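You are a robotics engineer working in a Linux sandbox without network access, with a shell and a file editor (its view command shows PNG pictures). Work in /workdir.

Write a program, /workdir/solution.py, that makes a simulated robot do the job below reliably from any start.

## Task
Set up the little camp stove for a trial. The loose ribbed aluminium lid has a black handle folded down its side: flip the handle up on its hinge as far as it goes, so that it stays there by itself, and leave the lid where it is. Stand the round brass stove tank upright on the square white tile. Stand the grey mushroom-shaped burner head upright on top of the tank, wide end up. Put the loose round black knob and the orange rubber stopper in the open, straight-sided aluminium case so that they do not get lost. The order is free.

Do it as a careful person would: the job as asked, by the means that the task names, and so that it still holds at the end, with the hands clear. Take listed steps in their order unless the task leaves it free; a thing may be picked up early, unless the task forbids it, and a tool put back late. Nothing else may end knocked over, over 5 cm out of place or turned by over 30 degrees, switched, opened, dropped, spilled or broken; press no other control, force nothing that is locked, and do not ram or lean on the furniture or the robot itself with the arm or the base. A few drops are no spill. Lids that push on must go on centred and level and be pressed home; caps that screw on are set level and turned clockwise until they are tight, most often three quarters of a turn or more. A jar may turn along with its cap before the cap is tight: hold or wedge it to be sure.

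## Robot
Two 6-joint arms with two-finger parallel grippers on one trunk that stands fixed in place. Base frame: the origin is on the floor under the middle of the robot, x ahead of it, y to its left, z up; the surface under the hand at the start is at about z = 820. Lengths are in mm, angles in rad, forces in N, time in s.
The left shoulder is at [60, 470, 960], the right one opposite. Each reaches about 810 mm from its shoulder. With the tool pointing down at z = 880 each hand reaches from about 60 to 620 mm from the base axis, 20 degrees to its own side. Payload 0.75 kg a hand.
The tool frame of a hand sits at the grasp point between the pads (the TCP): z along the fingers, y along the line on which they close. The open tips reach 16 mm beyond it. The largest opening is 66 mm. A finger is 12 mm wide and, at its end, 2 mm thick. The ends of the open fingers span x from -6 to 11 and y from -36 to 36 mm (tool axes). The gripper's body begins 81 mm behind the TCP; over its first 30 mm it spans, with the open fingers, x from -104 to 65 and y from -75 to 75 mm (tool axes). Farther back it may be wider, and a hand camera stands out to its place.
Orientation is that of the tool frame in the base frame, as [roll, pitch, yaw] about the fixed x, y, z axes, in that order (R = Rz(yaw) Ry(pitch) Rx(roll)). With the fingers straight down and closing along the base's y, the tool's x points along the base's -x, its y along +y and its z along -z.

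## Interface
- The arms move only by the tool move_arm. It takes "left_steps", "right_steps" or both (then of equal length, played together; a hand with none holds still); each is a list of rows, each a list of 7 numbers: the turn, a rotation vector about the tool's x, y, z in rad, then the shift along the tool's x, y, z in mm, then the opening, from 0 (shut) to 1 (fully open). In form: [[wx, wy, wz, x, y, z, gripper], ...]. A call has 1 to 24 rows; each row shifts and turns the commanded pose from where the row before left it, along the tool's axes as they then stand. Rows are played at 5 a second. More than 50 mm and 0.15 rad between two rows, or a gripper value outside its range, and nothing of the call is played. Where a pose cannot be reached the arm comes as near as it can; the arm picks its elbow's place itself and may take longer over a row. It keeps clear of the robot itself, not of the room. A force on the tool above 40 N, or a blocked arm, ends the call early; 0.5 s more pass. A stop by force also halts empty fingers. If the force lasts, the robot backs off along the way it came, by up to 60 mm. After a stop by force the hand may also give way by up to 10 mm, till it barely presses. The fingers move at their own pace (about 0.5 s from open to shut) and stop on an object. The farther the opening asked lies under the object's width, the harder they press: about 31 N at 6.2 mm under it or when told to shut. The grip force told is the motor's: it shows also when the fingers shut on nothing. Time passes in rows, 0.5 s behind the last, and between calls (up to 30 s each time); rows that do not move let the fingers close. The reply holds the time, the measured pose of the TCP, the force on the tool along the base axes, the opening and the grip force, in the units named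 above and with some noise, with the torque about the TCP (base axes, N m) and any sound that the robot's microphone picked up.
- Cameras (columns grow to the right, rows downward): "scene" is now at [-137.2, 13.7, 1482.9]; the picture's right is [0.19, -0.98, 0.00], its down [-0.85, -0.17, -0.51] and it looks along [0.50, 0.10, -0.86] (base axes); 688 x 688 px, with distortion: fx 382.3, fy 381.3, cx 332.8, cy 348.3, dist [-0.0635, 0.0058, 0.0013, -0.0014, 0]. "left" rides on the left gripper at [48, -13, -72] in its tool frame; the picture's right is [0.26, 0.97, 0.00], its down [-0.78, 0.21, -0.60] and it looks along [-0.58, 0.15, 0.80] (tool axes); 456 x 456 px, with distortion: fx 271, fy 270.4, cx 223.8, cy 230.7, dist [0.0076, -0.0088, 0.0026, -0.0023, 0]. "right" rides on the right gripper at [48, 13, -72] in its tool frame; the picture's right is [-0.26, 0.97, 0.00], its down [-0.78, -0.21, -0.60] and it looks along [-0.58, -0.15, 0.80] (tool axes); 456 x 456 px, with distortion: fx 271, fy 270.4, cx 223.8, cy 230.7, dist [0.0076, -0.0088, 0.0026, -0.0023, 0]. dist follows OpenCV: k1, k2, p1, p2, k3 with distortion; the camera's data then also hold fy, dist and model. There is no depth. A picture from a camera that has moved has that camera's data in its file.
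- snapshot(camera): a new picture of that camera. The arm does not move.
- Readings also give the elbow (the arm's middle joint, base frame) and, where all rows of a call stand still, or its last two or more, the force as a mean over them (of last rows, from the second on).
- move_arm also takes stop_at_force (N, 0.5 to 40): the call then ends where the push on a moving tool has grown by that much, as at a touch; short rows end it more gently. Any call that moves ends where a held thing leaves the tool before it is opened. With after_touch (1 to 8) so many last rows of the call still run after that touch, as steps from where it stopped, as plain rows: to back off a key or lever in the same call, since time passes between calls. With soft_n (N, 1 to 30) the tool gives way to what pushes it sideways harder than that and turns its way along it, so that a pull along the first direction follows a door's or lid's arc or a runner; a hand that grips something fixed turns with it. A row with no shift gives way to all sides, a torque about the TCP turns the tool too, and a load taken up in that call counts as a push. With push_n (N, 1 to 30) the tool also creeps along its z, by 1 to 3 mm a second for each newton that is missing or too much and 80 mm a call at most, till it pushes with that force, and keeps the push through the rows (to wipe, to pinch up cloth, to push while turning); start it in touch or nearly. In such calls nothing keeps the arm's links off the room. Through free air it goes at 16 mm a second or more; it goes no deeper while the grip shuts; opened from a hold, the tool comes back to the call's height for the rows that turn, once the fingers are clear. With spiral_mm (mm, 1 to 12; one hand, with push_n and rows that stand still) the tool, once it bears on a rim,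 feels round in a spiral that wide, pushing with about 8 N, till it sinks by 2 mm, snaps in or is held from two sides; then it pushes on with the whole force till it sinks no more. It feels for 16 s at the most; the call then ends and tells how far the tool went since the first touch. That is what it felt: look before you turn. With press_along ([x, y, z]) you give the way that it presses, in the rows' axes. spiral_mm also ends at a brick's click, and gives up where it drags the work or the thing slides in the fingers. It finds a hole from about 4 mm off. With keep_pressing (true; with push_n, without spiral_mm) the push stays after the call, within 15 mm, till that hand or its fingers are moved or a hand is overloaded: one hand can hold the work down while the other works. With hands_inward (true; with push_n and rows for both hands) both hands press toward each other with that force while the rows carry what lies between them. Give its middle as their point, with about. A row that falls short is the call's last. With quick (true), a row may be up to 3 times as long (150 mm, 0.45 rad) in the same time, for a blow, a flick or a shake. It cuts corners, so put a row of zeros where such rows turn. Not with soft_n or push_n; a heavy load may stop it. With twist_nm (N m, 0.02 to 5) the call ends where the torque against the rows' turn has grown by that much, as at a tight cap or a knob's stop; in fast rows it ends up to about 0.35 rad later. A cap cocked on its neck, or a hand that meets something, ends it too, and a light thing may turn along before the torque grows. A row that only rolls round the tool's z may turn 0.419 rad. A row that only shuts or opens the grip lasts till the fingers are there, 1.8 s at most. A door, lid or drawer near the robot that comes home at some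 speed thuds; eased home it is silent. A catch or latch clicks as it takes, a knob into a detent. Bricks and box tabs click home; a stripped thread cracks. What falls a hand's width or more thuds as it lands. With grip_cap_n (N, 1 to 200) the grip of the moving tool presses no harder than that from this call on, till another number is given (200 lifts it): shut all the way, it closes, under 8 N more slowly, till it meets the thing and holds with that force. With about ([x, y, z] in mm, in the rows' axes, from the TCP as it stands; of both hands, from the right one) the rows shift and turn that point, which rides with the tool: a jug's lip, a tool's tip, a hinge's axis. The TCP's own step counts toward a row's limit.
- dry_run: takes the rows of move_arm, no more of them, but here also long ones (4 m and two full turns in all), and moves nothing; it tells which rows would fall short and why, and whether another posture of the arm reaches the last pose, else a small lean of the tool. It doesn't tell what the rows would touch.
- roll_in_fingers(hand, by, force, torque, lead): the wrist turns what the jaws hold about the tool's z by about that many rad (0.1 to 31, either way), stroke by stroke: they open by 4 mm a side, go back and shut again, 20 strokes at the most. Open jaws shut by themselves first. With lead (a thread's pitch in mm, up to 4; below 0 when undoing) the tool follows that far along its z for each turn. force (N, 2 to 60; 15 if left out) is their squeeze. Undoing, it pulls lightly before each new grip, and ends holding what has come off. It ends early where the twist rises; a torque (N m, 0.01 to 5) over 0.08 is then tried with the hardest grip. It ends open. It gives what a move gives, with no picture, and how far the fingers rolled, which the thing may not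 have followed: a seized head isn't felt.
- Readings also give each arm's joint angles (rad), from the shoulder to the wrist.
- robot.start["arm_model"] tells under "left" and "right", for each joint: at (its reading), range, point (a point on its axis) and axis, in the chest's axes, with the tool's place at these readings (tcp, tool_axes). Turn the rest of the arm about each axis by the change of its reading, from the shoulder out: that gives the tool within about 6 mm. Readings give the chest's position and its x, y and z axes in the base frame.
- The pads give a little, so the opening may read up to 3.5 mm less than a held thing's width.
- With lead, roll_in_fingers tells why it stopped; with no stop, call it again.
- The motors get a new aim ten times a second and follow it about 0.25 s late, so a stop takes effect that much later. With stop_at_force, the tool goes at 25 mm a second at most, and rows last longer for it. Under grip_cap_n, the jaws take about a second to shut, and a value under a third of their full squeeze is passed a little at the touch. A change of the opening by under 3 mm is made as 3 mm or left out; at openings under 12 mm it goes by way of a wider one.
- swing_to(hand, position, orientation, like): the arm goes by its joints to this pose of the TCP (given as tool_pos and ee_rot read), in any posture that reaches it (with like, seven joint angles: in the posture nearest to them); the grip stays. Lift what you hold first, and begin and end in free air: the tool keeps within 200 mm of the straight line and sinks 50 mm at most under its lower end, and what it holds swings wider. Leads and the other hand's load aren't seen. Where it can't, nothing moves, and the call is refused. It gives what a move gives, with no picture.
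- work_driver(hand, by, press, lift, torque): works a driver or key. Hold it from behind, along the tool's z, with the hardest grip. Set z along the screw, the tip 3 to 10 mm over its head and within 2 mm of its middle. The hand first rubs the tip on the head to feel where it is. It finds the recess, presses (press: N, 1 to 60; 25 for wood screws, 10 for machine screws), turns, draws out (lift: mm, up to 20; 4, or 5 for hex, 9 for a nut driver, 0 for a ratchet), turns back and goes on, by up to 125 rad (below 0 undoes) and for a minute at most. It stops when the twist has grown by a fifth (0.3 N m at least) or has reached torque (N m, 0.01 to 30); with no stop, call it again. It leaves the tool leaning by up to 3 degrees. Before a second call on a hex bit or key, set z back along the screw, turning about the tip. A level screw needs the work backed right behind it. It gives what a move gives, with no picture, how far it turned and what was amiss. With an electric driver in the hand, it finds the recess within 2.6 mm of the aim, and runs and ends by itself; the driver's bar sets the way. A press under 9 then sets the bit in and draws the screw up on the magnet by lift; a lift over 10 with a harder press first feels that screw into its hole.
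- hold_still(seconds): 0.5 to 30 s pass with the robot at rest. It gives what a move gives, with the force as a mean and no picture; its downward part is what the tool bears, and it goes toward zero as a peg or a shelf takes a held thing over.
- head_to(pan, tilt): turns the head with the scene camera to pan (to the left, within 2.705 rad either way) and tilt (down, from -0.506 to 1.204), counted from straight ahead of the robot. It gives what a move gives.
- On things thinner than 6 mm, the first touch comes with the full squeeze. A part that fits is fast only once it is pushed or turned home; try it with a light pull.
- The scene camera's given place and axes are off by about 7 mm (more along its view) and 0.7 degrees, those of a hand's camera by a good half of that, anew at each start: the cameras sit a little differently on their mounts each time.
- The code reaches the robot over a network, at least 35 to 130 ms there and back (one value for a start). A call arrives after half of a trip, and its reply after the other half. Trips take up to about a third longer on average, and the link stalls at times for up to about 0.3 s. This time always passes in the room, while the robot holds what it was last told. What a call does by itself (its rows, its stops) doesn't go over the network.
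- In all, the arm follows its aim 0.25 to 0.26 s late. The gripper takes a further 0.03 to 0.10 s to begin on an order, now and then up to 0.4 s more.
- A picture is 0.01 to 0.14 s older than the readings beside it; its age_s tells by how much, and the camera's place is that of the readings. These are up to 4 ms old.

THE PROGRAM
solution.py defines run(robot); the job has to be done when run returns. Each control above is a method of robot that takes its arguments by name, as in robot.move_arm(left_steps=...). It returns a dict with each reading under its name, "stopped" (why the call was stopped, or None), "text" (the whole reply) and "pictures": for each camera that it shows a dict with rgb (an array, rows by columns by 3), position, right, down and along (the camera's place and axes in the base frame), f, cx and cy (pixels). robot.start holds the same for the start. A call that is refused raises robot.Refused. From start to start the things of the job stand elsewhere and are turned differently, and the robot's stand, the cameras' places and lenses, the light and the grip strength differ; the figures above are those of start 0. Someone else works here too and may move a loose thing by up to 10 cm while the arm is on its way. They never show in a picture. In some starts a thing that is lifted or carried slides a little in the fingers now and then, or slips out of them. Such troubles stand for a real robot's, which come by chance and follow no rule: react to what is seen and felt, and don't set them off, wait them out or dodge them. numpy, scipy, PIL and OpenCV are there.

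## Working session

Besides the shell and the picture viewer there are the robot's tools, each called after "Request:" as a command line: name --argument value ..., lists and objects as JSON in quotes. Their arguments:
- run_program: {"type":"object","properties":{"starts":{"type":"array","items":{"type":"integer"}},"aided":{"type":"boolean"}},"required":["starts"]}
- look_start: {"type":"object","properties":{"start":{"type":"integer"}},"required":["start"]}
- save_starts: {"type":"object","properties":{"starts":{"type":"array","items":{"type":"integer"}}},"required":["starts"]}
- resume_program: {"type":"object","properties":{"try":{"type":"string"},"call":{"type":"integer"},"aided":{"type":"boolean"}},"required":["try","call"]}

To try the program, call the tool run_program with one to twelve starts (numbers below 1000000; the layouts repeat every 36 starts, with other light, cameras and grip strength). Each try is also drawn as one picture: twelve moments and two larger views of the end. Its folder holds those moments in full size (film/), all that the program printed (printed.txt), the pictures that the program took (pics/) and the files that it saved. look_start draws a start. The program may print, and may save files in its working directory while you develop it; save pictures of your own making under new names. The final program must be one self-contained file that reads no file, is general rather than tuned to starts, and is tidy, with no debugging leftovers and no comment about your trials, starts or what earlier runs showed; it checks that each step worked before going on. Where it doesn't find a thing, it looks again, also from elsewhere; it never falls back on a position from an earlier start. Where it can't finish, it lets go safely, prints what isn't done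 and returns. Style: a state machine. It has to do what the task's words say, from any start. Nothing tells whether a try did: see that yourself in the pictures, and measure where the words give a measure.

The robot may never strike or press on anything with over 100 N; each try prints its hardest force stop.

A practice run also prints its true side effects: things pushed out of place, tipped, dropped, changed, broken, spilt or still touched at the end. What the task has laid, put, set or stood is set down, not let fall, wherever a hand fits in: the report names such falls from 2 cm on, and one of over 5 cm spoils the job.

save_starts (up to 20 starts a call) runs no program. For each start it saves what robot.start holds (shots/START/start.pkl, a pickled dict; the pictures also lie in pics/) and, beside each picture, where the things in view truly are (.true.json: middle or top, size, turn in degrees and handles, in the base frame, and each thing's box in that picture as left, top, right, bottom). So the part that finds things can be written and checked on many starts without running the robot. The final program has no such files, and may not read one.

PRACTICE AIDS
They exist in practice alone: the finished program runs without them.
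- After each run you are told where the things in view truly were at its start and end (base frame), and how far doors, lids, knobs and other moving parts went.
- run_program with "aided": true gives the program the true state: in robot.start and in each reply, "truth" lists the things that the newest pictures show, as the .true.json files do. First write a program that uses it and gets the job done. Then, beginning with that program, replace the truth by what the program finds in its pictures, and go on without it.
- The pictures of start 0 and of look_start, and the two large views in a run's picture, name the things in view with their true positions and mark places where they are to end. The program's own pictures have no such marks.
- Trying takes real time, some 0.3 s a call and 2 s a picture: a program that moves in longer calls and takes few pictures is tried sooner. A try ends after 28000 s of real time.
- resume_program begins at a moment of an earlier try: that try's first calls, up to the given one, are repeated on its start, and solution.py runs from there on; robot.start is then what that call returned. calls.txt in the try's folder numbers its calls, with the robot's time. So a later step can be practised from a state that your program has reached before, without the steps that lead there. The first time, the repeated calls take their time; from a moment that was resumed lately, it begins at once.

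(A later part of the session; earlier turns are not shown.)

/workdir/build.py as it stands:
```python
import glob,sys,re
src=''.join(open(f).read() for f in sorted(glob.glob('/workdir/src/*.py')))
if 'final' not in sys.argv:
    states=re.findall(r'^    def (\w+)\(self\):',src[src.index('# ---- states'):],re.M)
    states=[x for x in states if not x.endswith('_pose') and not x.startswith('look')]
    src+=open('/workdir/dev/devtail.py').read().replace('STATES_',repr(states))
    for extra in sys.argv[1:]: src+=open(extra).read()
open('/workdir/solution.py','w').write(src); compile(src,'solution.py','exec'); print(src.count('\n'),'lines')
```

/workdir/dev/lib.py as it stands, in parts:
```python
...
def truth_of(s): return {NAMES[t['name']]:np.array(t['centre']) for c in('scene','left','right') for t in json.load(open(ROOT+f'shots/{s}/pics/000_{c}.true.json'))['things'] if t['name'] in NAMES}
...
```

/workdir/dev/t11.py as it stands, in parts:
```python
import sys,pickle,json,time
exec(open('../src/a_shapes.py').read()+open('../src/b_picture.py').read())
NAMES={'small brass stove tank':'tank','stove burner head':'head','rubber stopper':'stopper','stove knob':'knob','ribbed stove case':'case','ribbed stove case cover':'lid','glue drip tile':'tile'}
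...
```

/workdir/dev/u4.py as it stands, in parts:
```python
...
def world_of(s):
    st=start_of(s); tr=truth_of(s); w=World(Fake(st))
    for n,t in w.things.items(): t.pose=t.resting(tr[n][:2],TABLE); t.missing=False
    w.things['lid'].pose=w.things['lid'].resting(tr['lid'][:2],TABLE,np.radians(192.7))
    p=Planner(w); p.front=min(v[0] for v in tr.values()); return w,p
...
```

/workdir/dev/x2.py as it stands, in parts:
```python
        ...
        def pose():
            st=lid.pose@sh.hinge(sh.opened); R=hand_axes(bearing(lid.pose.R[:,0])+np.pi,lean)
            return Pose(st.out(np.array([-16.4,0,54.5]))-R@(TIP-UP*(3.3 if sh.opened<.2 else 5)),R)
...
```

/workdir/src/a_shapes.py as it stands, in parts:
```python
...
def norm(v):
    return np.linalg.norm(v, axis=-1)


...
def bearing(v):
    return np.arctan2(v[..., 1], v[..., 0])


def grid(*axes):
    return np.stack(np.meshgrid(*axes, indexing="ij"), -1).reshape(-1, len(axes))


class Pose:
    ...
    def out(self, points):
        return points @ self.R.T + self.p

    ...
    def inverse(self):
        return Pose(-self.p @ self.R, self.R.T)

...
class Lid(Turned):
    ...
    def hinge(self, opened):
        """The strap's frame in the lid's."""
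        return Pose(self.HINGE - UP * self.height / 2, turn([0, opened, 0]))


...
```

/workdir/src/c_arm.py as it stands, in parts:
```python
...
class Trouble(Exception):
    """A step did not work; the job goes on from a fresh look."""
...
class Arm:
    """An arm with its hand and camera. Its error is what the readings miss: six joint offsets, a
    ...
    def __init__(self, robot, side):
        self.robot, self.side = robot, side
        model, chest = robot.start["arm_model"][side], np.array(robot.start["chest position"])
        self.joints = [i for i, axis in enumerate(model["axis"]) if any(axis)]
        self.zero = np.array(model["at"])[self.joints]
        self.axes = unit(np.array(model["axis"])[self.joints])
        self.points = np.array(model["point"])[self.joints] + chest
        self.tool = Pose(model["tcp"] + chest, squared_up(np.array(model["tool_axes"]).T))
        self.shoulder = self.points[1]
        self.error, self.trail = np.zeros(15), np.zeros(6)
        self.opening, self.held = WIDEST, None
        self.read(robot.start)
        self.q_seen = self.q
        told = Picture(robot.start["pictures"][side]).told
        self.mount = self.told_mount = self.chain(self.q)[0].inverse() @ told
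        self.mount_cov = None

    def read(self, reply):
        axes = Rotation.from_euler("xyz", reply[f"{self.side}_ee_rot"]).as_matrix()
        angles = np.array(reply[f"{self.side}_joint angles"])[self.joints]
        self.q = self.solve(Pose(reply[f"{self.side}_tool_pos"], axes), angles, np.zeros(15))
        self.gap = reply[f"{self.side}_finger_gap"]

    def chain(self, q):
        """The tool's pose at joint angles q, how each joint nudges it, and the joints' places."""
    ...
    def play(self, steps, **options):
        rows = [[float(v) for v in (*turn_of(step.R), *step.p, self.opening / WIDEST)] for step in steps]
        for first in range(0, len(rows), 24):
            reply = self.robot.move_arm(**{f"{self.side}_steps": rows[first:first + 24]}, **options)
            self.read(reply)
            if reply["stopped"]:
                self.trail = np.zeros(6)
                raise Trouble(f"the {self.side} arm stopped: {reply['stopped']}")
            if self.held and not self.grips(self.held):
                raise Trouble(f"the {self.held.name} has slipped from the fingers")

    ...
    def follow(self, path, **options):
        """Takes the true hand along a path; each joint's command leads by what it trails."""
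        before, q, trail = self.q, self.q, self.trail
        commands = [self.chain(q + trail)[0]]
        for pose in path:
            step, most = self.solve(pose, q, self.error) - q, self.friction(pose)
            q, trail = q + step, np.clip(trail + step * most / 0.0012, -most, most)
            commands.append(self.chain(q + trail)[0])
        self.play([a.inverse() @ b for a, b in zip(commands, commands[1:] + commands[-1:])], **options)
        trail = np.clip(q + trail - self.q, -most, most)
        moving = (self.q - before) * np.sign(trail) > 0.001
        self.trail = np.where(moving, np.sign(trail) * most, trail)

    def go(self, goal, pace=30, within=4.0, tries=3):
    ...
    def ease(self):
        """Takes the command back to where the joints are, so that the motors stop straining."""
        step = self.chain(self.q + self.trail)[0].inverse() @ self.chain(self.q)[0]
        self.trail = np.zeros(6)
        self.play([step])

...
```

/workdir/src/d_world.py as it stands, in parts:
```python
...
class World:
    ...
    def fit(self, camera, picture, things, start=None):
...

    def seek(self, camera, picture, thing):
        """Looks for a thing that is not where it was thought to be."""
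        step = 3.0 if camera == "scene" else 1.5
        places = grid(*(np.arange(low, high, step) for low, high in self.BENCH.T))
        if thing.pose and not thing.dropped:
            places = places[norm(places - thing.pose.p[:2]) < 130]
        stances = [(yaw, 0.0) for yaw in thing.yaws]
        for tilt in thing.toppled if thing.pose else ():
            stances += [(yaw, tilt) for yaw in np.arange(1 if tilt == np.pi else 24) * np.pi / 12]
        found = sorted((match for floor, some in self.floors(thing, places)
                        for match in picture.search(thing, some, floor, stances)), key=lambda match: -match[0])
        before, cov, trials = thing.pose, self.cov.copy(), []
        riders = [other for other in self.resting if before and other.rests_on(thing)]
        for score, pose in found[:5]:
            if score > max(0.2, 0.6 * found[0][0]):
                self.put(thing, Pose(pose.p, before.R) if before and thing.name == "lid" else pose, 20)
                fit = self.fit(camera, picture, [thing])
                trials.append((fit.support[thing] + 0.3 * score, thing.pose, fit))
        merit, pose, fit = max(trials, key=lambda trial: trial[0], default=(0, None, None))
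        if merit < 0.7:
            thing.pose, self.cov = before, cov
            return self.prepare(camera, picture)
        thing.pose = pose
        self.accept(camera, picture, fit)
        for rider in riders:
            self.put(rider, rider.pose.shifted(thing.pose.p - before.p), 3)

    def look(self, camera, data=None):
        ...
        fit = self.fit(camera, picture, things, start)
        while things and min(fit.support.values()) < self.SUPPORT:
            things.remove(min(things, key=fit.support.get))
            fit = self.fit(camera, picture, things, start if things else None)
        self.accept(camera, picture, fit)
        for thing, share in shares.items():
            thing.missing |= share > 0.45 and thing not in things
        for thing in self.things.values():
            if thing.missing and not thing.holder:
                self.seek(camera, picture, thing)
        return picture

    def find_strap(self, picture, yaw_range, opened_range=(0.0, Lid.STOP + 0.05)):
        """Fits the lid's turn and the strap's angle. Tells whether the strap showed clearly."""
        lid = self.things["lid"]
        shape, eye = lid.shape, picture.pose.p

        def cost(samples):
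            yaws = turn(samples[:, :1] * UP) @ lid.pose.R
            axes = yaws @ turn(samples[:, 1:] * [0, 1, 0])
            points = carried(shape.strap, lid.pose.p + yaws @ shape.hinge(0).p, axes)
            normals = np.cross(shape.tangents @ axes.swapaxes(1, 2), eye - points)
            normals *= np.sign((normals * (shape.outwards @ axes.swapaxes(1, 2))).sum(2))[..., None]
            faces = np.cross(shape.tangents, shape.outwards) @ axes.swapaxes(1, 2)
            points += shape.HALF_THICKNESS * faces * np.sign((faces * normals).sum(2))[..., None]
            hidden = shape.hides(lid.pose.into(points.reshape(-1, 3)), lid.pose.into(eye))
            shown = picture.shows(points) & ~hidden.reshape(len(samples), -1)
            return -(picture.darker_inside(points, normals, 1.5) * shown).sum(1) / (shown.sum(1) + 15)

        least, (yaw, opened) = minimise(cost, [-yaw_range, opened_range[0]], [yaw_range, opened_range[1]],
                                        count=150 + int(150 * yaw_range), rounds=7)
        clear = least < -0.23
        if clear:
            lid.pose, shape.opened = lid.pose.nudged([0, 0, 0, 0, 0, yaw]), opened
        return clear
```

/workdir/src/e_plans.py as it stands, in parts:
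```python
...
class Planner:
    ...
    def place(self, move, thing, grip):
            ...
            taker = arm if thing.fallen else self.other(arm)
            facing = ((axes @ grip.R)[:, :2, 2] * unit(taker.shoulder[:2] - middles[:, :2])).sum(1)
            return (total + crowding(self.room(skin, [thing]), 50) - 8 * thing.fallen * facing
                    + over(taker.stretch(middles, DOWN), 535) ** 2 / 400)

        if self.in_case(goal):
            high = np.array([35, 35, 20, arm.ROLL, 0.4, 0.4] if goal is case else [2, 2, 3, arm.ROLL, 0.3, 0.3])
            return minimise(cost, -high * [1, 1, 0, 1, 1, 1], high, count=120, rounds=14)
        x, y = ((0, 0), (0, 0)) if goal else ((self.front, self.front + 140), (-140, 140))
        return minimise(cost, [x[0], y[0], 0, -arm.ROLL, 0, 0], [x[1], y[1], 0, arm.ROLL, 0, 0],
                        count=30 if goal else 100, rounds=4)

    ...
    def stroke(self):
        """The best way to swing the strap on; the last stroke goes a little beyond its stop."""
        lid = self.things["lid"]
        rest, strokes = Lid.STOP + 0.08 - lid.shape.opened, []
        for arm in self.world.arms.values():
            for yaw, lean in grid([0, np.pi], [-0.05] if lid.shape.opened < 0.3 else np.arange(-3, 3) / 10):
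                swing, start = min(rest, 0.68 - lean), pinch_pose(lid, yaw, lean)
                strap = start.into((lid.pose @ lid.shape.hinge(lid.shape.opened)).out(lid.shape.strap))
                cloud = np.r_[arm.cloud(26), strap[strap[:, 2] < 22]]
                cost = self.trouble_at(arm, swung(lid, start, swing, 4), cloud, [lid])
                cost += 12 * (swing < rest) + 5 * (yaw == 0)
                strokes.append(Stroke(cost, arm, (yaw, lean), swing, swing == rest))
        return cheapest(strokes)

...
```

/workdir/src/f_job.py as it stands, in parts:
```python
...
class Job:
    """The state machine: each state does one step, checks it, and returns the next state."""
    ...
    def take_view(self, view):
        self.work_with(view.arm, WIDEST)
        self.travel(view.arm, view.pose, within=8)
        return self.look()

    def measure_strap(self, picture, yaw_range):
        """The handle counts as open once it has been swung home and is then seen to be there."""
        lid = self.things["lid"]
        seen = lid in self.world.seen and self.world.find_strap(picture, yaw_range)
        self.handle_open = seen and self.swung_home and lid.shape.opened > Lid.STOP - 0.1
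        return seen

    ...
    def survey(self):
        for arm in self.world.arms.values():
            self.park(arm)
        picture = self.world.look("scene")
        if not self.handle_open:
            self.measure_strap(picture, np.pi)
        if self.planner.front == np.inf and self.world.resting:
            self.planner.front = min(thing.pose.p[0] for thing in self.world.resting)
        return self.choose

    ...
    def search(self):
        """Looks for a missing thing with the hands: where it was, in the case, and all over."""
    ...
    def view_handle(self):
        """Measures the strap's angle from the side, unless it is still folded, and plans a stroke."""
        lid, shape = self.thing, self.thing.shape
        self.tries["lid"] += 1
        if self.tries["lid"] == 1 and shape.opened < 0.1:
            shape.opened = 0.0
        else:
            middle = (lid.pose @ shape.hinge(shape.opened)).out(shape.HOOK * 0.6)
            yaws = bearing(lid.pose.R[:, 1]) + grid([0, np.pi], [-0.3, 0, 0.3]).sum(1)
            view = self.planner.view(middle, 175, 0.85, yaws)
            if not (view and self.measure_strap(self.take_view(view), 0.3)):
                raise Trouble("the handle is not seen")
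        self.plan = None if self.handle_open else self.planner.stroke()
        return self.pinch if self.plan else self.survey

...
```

```bash
cd /workdir/runs && cat 011_start*/log.txt 013_start*/log.txt | python3 -c "
import sys,re,collections
h=collections.defaultdict(lambda:collections.Counter()); ex=[]
for l in sys.stdin:
    m=re.match(r'\s+#\d+ look (\w+): (.*)',l)
    if not m: continue
    first=m.group(2).split(';')[0].split('grip')[0]
    for n,v in re.findall(r'([a-z]{2})(\d+)',first):
        h[n,m.group(1)=='scene'][min(int(v)//10,9)]+=1
    g=re.search(r'sup ([\d.]+)',l)
    if g: h['grip',False][min(int(float(g.group(1))*10),9)]+=1
for k in sorted(h): print(k,[h[k][i] for i in range(10)])
"; grep -H 'look.*[a-z][a-z][45][0-9]\b' 011_start*/log.txt 013_start*/log.txt | cut -c1-150 | head -50
```

```text
('ca', False) [0, 0, 0, 0, 2, 3, 19, 54, 124, 270]
('ca', True) [0, 0, 0, 0, 0, 0, 0, 17, 83, 39]
('grip', False) [0, 0, 0, 0, 0, 0, 6, 12, 75, 227]
('he', False) [2, 0, 0, 0, 0, 1, 7, 21, 76, 112]
('he', True) [1, 0, 0, 0, 0, 0, 0, 13, 65, 60]
('kn', False) [6, 0, 0, 3, 2, 2, 6, 4, 24, 264]
('kn', True) [1, 0, 0, 0, 0, 0, 0, 2, 6, 123]
('li', False) [0, 0, 0, 0, 1, 2, 30, 109, 234, 150]
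('li', True) [0, 0, 0, 0, 1, 1, 0, 0, 5, 132]
('st', False) [2, 0, 1, 0, 0, 1, 0, 0, 1, 194]
('st', True) [6, 0, 0, 0, 0, 0, 0, 1, 1, 125]
('ta', False) [2, 1, 0, 1, 0, 0, 3, 32, 80, 157]
('ta', True) [0, 0, 0, 0, 0, 0, 0, 0, 2, 137]
('ti', False) [1, 0, 0, 0, 0, 4, 3, 0, 2, 229]
('ti', True) [0, 0, 0, 0, 0, 0, 0, 0, 0, 139]
011_start0/log.txt:  #245 look left: li49
011_start0/log.txt:  #250 look scene: ti100 ta100 li58 ca77 st100 he99
011_start12/log.txt:  #34 look left: ti57 grip [4.2 0.1 5.7] tilt 0.4 sup 0.93
011_start12/log.txt:  #36 look left: ti50 grip [4.2 0.2 5.7] tilt 0.5 sup 0.89
011_start6/log.txt:  #9 look left: ta84 li56 ca87
013_start11/log.txt:  #73 look right: li97 st99 kn46 he98
013_start11/log.txt:  #79 look left: li96 st100 kn58 he95
013_start2/log.txt:  #31 look left: ti50 ca54 st97 grip [3.3 0.1 4.8] tilt 0.3 sup 0.97
013_start2/log.txt:  #35 look left: ti100 ca53 st99 grip [2.9 0.2 5. ] tilt 0.8 sup 0.82
013_start2/log.txt:  #38 look left: ti100 ca51 st100 grip [3.  0.2 4.9] tilt 0.3 sup 0.84
013_start2/log.txt:  #160 look left: ti100 ca91 kn52 grip [ 2.4  0.4 16.6] tilt 17.0 sup 0.96
013_start25/log.txt:  #203 look left: ti100 ta70 ca42 he58
013_start27/log.txt:  #40 look left: ti58 grip [2.4 0.  5.3] tilt 0.6 sup 0.97
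013_start27/log.txt:  #86 look right: li88 ca95 st100 kn40 ; kn100
013_start27/log.txt:  #278 look scene: ti100 ta100 li47 ca80 st92 kn100 he86
013_start28/log.txt:  #137 look left: ti100 ca99 st54 kn99 he99
013_start3/log.txt:  #148 look scene: ti100 ta93 li95 ca81 st100 kn100 he2 ; he49
013_start32/log.txt:  #0 look right: ta97 li93 ca42 st100 kn98 he96 ; ta98 li94 st100 kn98 he96
013_start5/log.txt:  #126 look left: li56 ca90 kn94 grip [ 2.   0.4 18.7] tilt 18.9 sup 0.96
```

```bash
cd /workdir/runs && sed -n '/#66 /,/#92 /p' 013_start11/log.txt | grep -v '^    #' | cut -c1-200; sed -n '/#14[0-9] look/,/#158 /p' 013_start3/log.txt | grep -v '^    #' | cut -c1-200; cat ../tmp/mont.py; python3 ../tmp/mont.py ../tmp/a.png 3 456 013_start11/ov073_right.jpg 013_start11/ov079_right.jpg 013_start3/ov148_scene.jpg 013_start28/ov137_left.jpg 013_start25/ov203_left.jpg 013_start27/ov086_right.jpg
```

```text
#67 t=116.0 cpu=20 RELEASE knob
   settings [300.7  54.6   0. ] [-134.7    0.     0. ] thing [300.1  55.9 830.9] true [296.0, 54.0, 830.0]
    open 49.1 -> 48.8
    open 66.0 -> 65.9
  #73 look right: li97 st99 kn46 he98
#73 t=123.6 cpu=20 SURVEY knob
  #76 look scene: ti100 ta100 li94 ca86 st100 kn75 he95
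    strap True open 0.7 yaw -168.9 score 0.62 true -0.0 -167.3 [440.0, -200.0, 849.0]
#76 t=134.4 cpu=22 CHOOSE knob
   est  ti[409.7 301.1 823. ] ta[412.  300.6 859. ] li[ 441.9 -198.7  848.3] ca[467.9  50.  857.5] st[302.  -23.2 832.9] kn[297.6  53.9 829. ] he[358.  125.2 845. ]
   true ti[403. 300. 823.] ta[404. 299. 859.] li[ 440. -200.  849.] ca[464.  50. 857.] st[298. -25. 833.] kn[290.  49. 829.] he[353. 125. 845.]
#76 t=134.4 cpu=24 APPROACH knob
   plan 21.6 left case [-60.3   0. ]
  #79 look left: li96 st100 kn58 he95
  #81 look left: li92 st100 kn61 he95
  #83 look left: li94 st100 kn61 he94
#83 t=149.2 cpu=26 GRASP knob
    open 0.0 -> 36.6
  #88 look left: li92 st100 he95 grip [ 2.5  0.2 15.5] tilt 0.8 sup 0.96
#88 t=155.1 cpu=26 CARRY knob
  #91 look left: ca89 grip [ 3.3 -0.1 15. ] tilt 16.8 sup 0.99
#91 t=161.3 cpu=27 SET_DOWN knob
  #140 look left: ti100 li100 ca93 st93 kn95 he91
  #143 look left: ca85 st100 he2 ; ca86 st100 MISSING head
   TROUBLE Trouble('the head is not seen')
#143 t=233.5 cpu=36 RECOVER head
#146 t=243.1 cpu=36 SURVEY head
  #148 look scene: ti100 ta93 li95 ca81 st100 kn100 he2 ; he49
    strap True open 0.6 yaw -167.8 score 0.64 true -0.0 -167.3 [440.0, -100.0, 849.0]
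#148 t=246.8 cpu=40 CHOOSE head
   est  ti[386.2 369.4 823. ] ta[388.6 369.4 859. ] li[438.4 -95.9 848.4] ca[440.2  95.9 857.4] st[448.1  97.1 854.6] kn[449.2  95.9 832.8] he[353.6 132.4 845. ]
   true ti[390. 365. 823.] ta[391. 365. 859.] li[ 440. -100.  849.] ca[442.  92. 857.] st[450.  93. 855.] kn[452.  92. 833.] he[356. 129. 845.]
#148 t=246.8 cpu=40 APPROACH head
   plan 0.0 left tank [-41.5   0. ]
  #151 look left: li100 ca87 st97 kn100 he93
  #154 look left: li100 ca89 st97 kn100 he97
  #158 look left: li92 ca87 st100 he96
import sys,glob
from PIL import Image, ImageDraw
def mont(files,out,cols=4,size=456):
    rows=(len(files)+cols-1)//cols
    W=Image.new('RGB',(cols*size,rows*size))
    for i,f in enumerate(files):
        im=Image.open(f).convert('RGB').resize((size,size),Image.LANCZOS)
        ImageDraw.Draw(im).text((3,3),f.split('/')[-1],fill=(255,255,0))
        W.paste(im,((i%cols)*size,(i//cols)*size))
    W.save(out)
if __name__=='__main__':
    mont(sys.argv[4:],sys.argv[1],int(sys.argv[2]),int(sys.argv[3]))Traceback (most recent call last):
  File "/workdir/runs/../tmp/mont.py", line 12, in <module>
    mont(sys.argv[4:],sys.argv[1],int(sys.argv[2]),int(sys.argv[3]))
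    ~~~~^^^^^^^^^^^^^^^^^^^^^^^^^^^^^^^^^^^^^^^^^^^^^^^^^^^^^^^^^^^^
  File "/workdir/runs/../tmp/mont.py", line 7, in mont
    im=Image.open(f).convert('RGB').resize((size,size),Image.LANCZOS)
       ~~~~~~~~~~^^^
    fp = builtins.open(filename, "rb")
FileNotFoundError: [Errno 2] No such file or directory: '013_start11/ov079_right.jpg'
```

View /workdir/tmp/a.png

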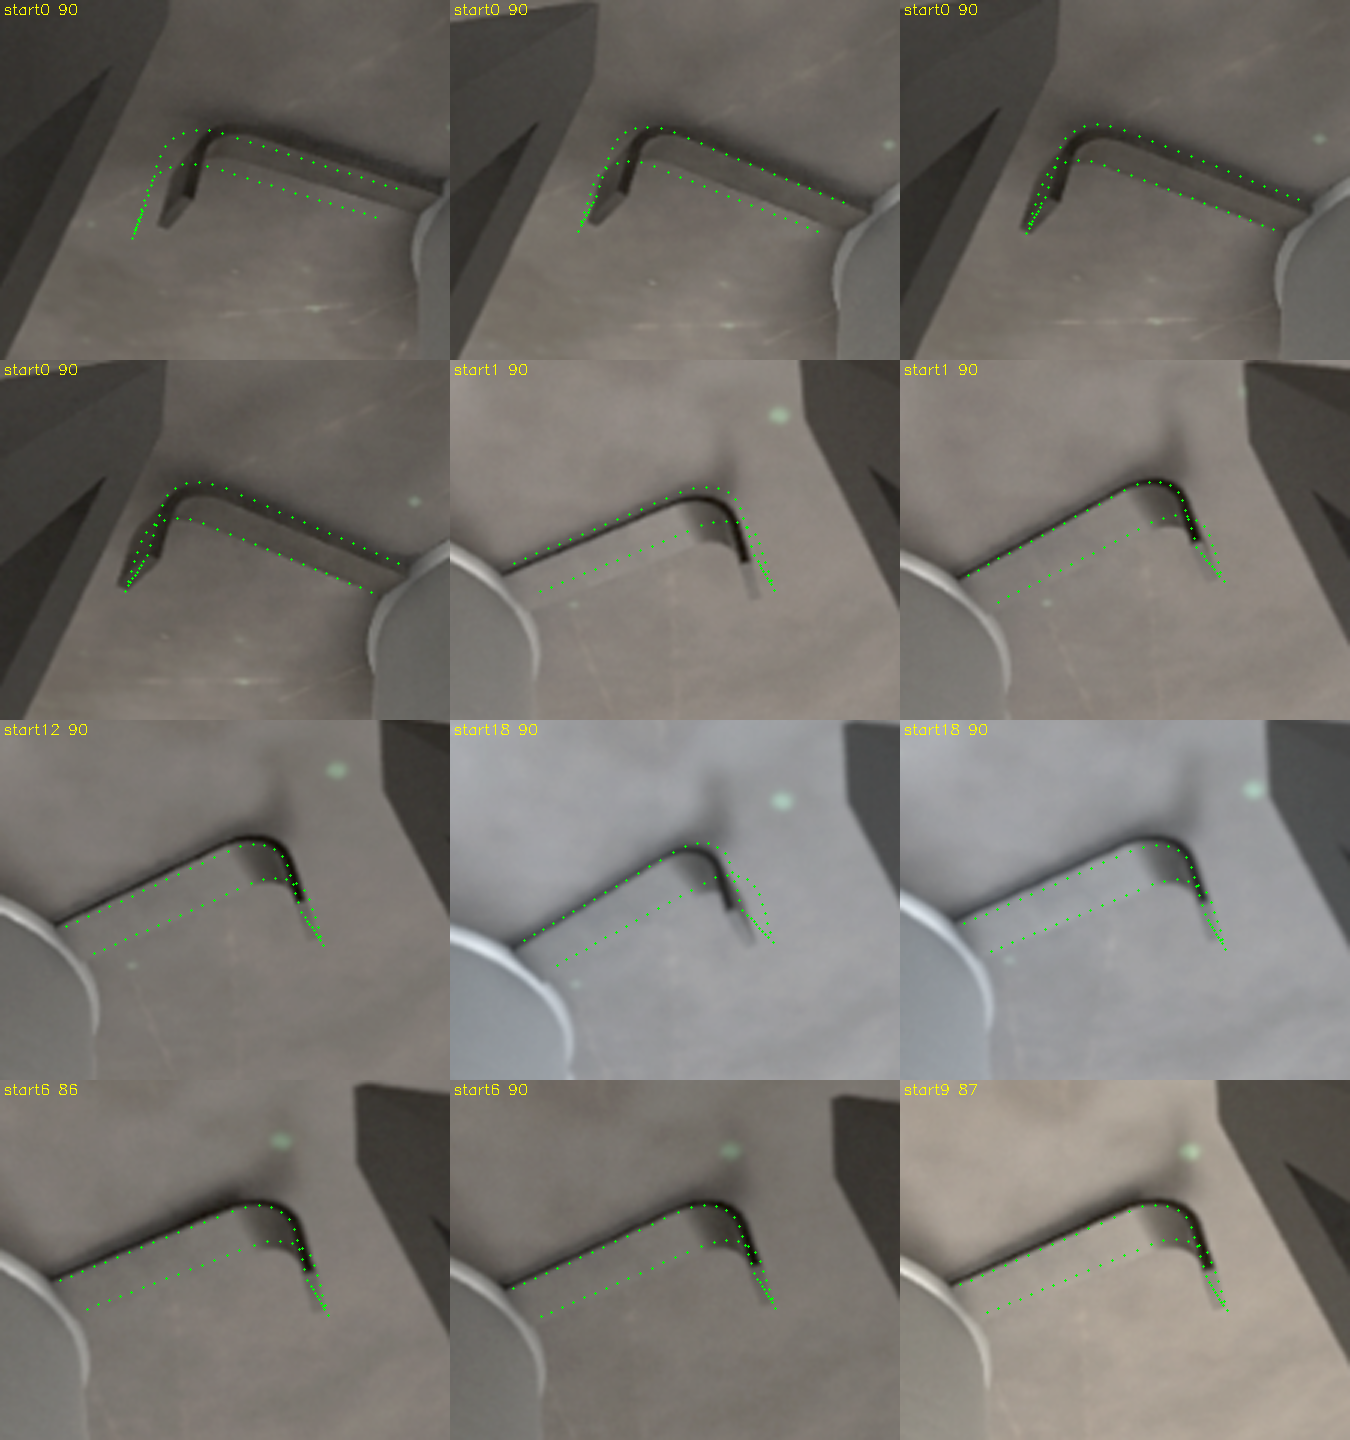

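```bash
cd /workdir/runs && python3 ../tmp/mont.py ../tmp/b.png 3 456 013_start11/ov073_right.jpg 013_start11/ov081_left.jpg 013_start28/ov137_left.jpg 013_start25/ov203_left.jpg 013_start27/ov086_right.jpg 013_start2/ov160_left.jpg
```

```text
(no output)
```

View /workdir/tmp/b.png

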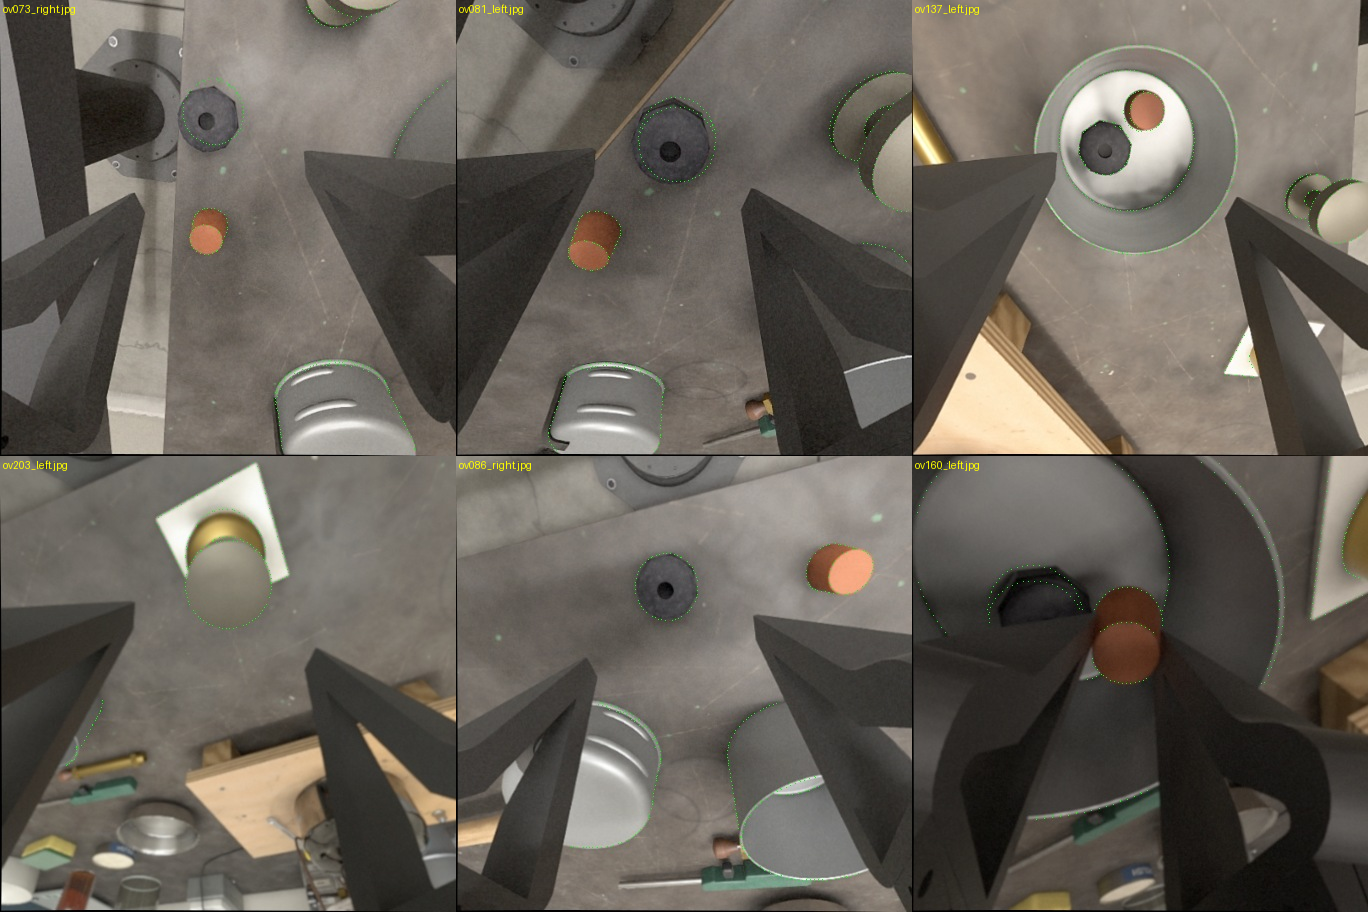

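```bash
cd /workdir/runs && sed -n '/#6[0-9] .*SET_DOWN knob/,/#73 look/p' 013_start11/log.txt | cut -c1-150; sed -n '/#7[0-9] .*SET_DOWN knob/,/#90 /p' 013_start27/log.txt | cut -c1-200; grep -h -A1 'RELEASE knob' 011_start*/log.txt 013_start*/log.txt | grep 'settings \[[23]' ; python3 - <<'EOF'
import sys; sys.path.insert(0,'/workdir/dev')
from lib import *
for s in range(36):
    t=truth_of(s); print(s,int(t['lid'][0]),'min x',int(min(v[0] for v in t.values())),min(t,key=lambda k:t[k][0]),end=' | ')
EOF
```

```text
#61 t=109.2 cpu=20 SET_DOWN knob
    #62 r at [301.3  47.3 851.8] miss [1.5 0.7 1.2] ang 0.5 gap 35.1 F [1.8, 5.2, 5.7]
    #63 r at [303.5  48.5 852.2] miss [-0.7 -0.5  0.8] ang 0.4 gap 35.1 F [-3.0, -3.1, 1.3]
  #64 look right: st100 he94 grip [ 3.2  0.3 17. ] tilt 0.1 sup 0.97
    #65 r at [302.6  49.8 846.7] miss [ 0.3 -2.  -2.8] ang 0.7 gap 35.1 F [5.8, 12.0, 10.4]
    #66 r at [302.4  49.4 846.6] miss [ 0.5 -1.6 -2.7] ang 0.5 gap 35.1 F [-4.9, -6.4, 7.9]
    #67 r at [302.3  49.  846.7] miss [ 0.6 -1.2 -2.9] ang 0.3 gap 35.1 F [2.3, 4.7, 13.0]
#67 t=116.0 cpu=20 RELEASE knob
   settings [300.7  54.6   0. ] [-134.7    0.     0. ] thing [300.1  55.9 830.9] true [296.0, 54.0, 830.0]
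    open 49.1 -> 48.8
    #70 r at [306.2  39.5 866.9] miss [0.  2.9 8.7] ang 1.2 gap 48.8 F [-0.2, 2.2, -7.4]
    #71 r at [310.7  26.  919.7] miss [-0.3  1.   0.6] ang 0.4 gap 48.8 F [-0.2, 2.3, -7.3]
    open 66.0 -> 65.9
  #73 look right: li97 st99 kn46 he98
#75 t=120.3 cpu=21 SET_DOWN knob
    #76 r at [318.4  -1.9 853.3] miss [-0.3 -0.8 -0.8] ang 0.7 gap 35.4 F [-11.0, -15.9, 0.7]
  #77 look right: li74 st100 grip [ 3.5  0.1 16.1] tilt 0.8 sup 0.99
    #78 r at [319.   -0.5 848.4] miss [-0.6 -2.2 -5. ] ang 0.5 gap 35.4 F [-5.7, -7.4, 7.4]
    #79 r at [318.7  -0.9 847.3] miss [-0.4 -1.8 -3.9] ang 0.4 gap 35.1 F [6.0, 9.5, 13.5]
    #80 r at [318.9  -1.  847.2] miss [-0.5 -1.7 -3.8] ang 0.7 gap 35.1 F [6.7, 10.9, 17.1]
#80 t=126.8 cpu=22 RELEASE knob
   settings [312.4  -2.7   0. ] [-59.4   0.    0. ] thing [313.   -0.9 831.8] true [313.0, 3.0, 830.0]
    open 49.1 -> 49.1
    #83 r at [322.3  -5.4 863.7] miss [ 1.2  4.1 13.6] ang 1.2 gap 49.1 F [-0.9, 0.7, -7.7]
    #84 r at [332.3  -4.9 917.4] miss [-1.9 -1.1  0.7] ang 0.2 gap 49.1 F [-2.9, -2.4, -8.4]
    open 66.0 -> 65.9
  #86 look right: li88 ca95 st100 kn40 ; kn100
#86 t=134.2 cpu=23 SURVEY knob
    #88 r at [ 239.  -432.5 1058.6] miss [1.  2.5 1.4] ang 1.3 gap 65.9 F [6.9, 2.4, 0.4]
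  #89 look scene: ti100 ta98 li95 ca86 st100 kn100 he81
    strap True open 0.8 yaw -168.5 score 0.62 true -0.0 -167.3 [440.0, -100.0, 849.0]
#89 t=142.1 cpu=25 CHOOSE knob
   est  ti[382.1 295.8 823. ] ta[384.4 295.4 859. ] li[ 438.9 -105.2  848.5] ca[467.7  59.1 857.4] st[324.6  89.1 832.9] kn[312.2  -8.9 829. ] he[326. 187. 845.]
   true ti[380. 300. 823.] ta[381. 300. 859.] li[ 440. -100.  849.] ca[467.  65. 857.] st[324.  93. 833.] kn[314.  -5. 829.] he[324. 191. 845.]
#89 t=142.1 cpu=27 APPROACH knob
   plan 34.9 left case [-62.2   0. ]
    #90 l at [318.8 -10.1 923.1] miss [-5.2 -1.5  6.3] ang 1.4 gap 55.9 F [-12.3, 27.4, -5.3]
   settings [309.2 -20.6   0. ] [6. 0. 0.] thing [309.1 -19.5 829.8] true [313.0, -19.0, 829.0]
   settings [300.7  54.6   0. ] [-134.7    0.     0. ] thing [300.1  55.9 830.9] true [296.0, 54.0, 830.0]
   settings [296. -40.   0.] [6.1 0.  0. ] thing [296.3 -39.1 830.1] true [299.0, -39.0, 829.0]
   settings [293.9  -8.3   0. ] [-1.4  0.   0. ] thing [294.5  -6.8 830.5] true [299.0, -8.0, 830.0]
   settings [286.1 -42.1   0. ] [14.  0.  0.] thing [287.7 -41.8 830.1] true [292.0, -43.0, 829.0]
   settings [312.4  -2.7   0. ] [-59.4   0.    0. ] thing [313.   -0.9 831.8] true [313.0, 3.0, 830.0]
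0 390 min x 262 tank | 1 390 min x 257 head | 2 440 min x 301 tank | 3 440 min x 320 tank | 4 390 min x 281 knob | 5 390 min x 235 stopper | 6 440 min x 318 knob | 7 390 min x 239 stopper | 8 390 min x 244 stopper | 9 390 min x 250 tank | 10 390 min x 249 knob | 11 440 min x 298 stopper | 12 390 min x 245 knob | 13 440 min x 300 head | 14 390 min x 245 knob | 15 390 min x 256 knob | 16 440 min x 309 tank | 17 440 min x 306 tank | 18 440 min x 289 knob | 19 390 min x 250 head | 20 440 min x 305 tank | 21 390 min x 240 stopper | 22 390 min x 244 knob | 23 390 min x 254 stopper | 24 440 min x 312 head | 25 440 min x 291 stopper | 26 390 min x 247 head | 27 440 min x 312 knob | 28 440 min x 311 head | 29 390 min x 254 stopper | 30 390 min x 248 head | 31 390 min x 241 stopper | 32 390 min x 265 tank | 33 440 min x 284 stopper | 34 390 min x 269 head | 35 390 min x 268 tank | 
```

```bash
cd /workdir && cat > dev/ed.py <<'EOF'
def sub(f,a,b):
    s=open(f).read(); assert s.count(a)==1,(f,a,s.count(a)); open(f,'w').write(s.replace(a,b))
A,B,C,D,E,F=[f'/workdir/src/{n}.py' for n in('a_shapes','b_picture','c_arm','d_world','e_plans','f_job')]
EOF
PYTHONPATH=dev python3 - <<'EOF'
from ed import *
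sub(C,"self.error, self.trail = np.zeros(15), np.zeros(6)","self.error = np.zeros(15)\n        self.trail = self.wound = np.zeros(6)  # the command's lead: for friction, and beyond that")
sub(C,"""                self.trail = np.zeros(6)
                raise""","""                self.trail = self.wound = np.zeros(6)
                raise""")
sub(C,"""        trail = np.clip(q + trail - self.q, -most, most)
        moving = (self.q - before) * np.sign(trail) > 0.001
        self.trail = np.where(moving, np.sign(trail) * most, trail)
""","""        lead = q + trail - self.q
        moving = (self.q - before) * np.sign(lead) > 0.001
        self.trail = np.where(moving, np.sign(lead) * most, np.clip(lead, -most, most))
        self.wound = (self.wound + lead - self.trail) * np.exp(-(norm(self.q - before) / 0.1) ** 2)
""")
sub(C,"""        step = self.chain(self.q + self.trail)[0].inverse() @ self.chain(self.q)[0]
        self.trail = np.zeros(6)
""","""        step = self.chain(self.q + self.trail + self.wound)[0].inverse() @ self.chain(self.q)[0]
        self.trail = self.wound = np.zeros(6)
""")
sub(E,"((self.front, self.front + 140), (-140, 140))","((self.front + 25, self.front + 150), (-140, 140))")
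sub(E,"Lid.STOP + 0.08 -","Lid.STOP + 0.03 -")
sub(D,'''    def seek(self, camera, picture, thing):
        """Looks for a thing that is not where it was thought to be."""''','''    def seek(self, camera, picture, thing, least=0.7):
        """Looks for a thing that may not be where it was thought to be."""''')
sub(D,"if merit < 0.7:","if merit < least:")
sub(D,"""            if thing.missing and not thing.holder:
                self.seek(camera, picture, thing)
""","""            if thing.missing and not thing.holder:
                self.seek(camera, picture, thing)
            elif thing in things and shares[thing] > 0.45 and fit.support[thing] < 0.68:
                self.seek(camera, picture, thing, least=fit.support[thing] + 0.36)
""")
sub(D,"clear = least < -0.23","clear = -least > 0.3 + yaw_range / 30")
sub(F,'''    def measure_strap(self, picture, yaw_range):
        """The handle counts as open once it has been swung home and is then seen to be there."""
        lid = self.things["lid"]
        seen = lid in self.world.seen and self.world.find_strap(picture, yaw_range)
''','''    def measure_strap(self, picture):
        """The handle counts as open once it has been swung home and is then seen to be there."""
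        lid, find = self.things["lid"], self.world.find_strap
        seen = lid in self.world.seen and (find(picture, np.pi) or find(picture, 0.25))
''')
sub(F,"self.measure_strap(picture, np.pi)","self.measure_strap(picture)")
sub(F,"""            middle = (lid.pose @ shape.hinge(shape.opened)).out(shape.HOOK * 0.6)
            yaws = bearing(lid.pose.R[:, 1]) + grid([0, np.pi], [-0.3, 0, 0.3]).sum(1)
            view = self.planner.view(middle, 175, 0.85, yaws)
            if not (view and self.measure_strap(self.take_view(view), 0.3)):
                raise Trouble("the handle is not seen")
""","""            for offsets in ([-0.3, 0, 0.3], [0.6], [-0.6], [np.pi / 2]):
                middle = (lid.pose @ shape.hinge(shape.opened)).out(shape.HOOK * 0.6)
                view = self.planner.view(middle, 175, 0.85, bearing(lid.pose.R[:, 1]) + grid([0, np.pi], offsets).sum(1))
                if view and self.measure_strap(self.take_view(view)):
                    break
            else:
                raise Trouble("the handle is not seen")
""")
EOF
cat > dev/x3.py <<'EOF'

def _tr(self,tag):
    a=self.arm; self.robot.snapshot(camera=a.side)
    h=_TRUTH.get('handle',{}); l=_TRUTH.get('lid',{})
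    print(f'{tag:8s}',h.get('now'),'piv',h.get('pivot'),'lid',l.get('centre'),l.get('yaw'),'tilt',l.get('tilt'))
def _choose(self):
    self.thing=self.things['lid']
    if self.tries['lid']>=5 or self.handle_open: return None
    return self.view_handle
Job.choose=_choose
_sw=Job.swing; _op=Arm.open_to
def _swing(self):
    _tr(self,'pinched')
    def op(a,o): _tr(self,'swung'); _op(a,o)
    Arm.open_to=op
    try: r=_sw(self)
    finally: Arm.open_to=_op
    _tr(self,'free'); return r
_swing.__name__='swing'; Job.swing=_swing
Job.undone=lambda self:[]
EOF
python3 build.py dev/x3.py; python3 - <<'EOF'
import sys; sys.path.insert(0,'/workdir/dev')
from u4 import *
for s in range(36):
    w,p=world_of(s); w.things['lid'].shape.opened=.75; k=p.stroke(); k2=None
    w.things['lid'].shape.opened=0; k2=p.stroke()
    if k and k.last and k2 and k.cost<9: print(s,round(k.cost),k.angles[1],end=' | ')
EOF
```

```text
1709 lines
1 4 -0.3 | 4 4 -0.3 | 7 4 -0.3 | 9 4 -0.3 | 10 8 -0.3 | 12 4 -0.3 | 14 7 -0.3 | 18 4 -0.3 | 19 5 -0.3 | 22 4 -0.3 | 33 8 -0.3 | 34 6 -0.3 | 35 7 -0.3 | 
```

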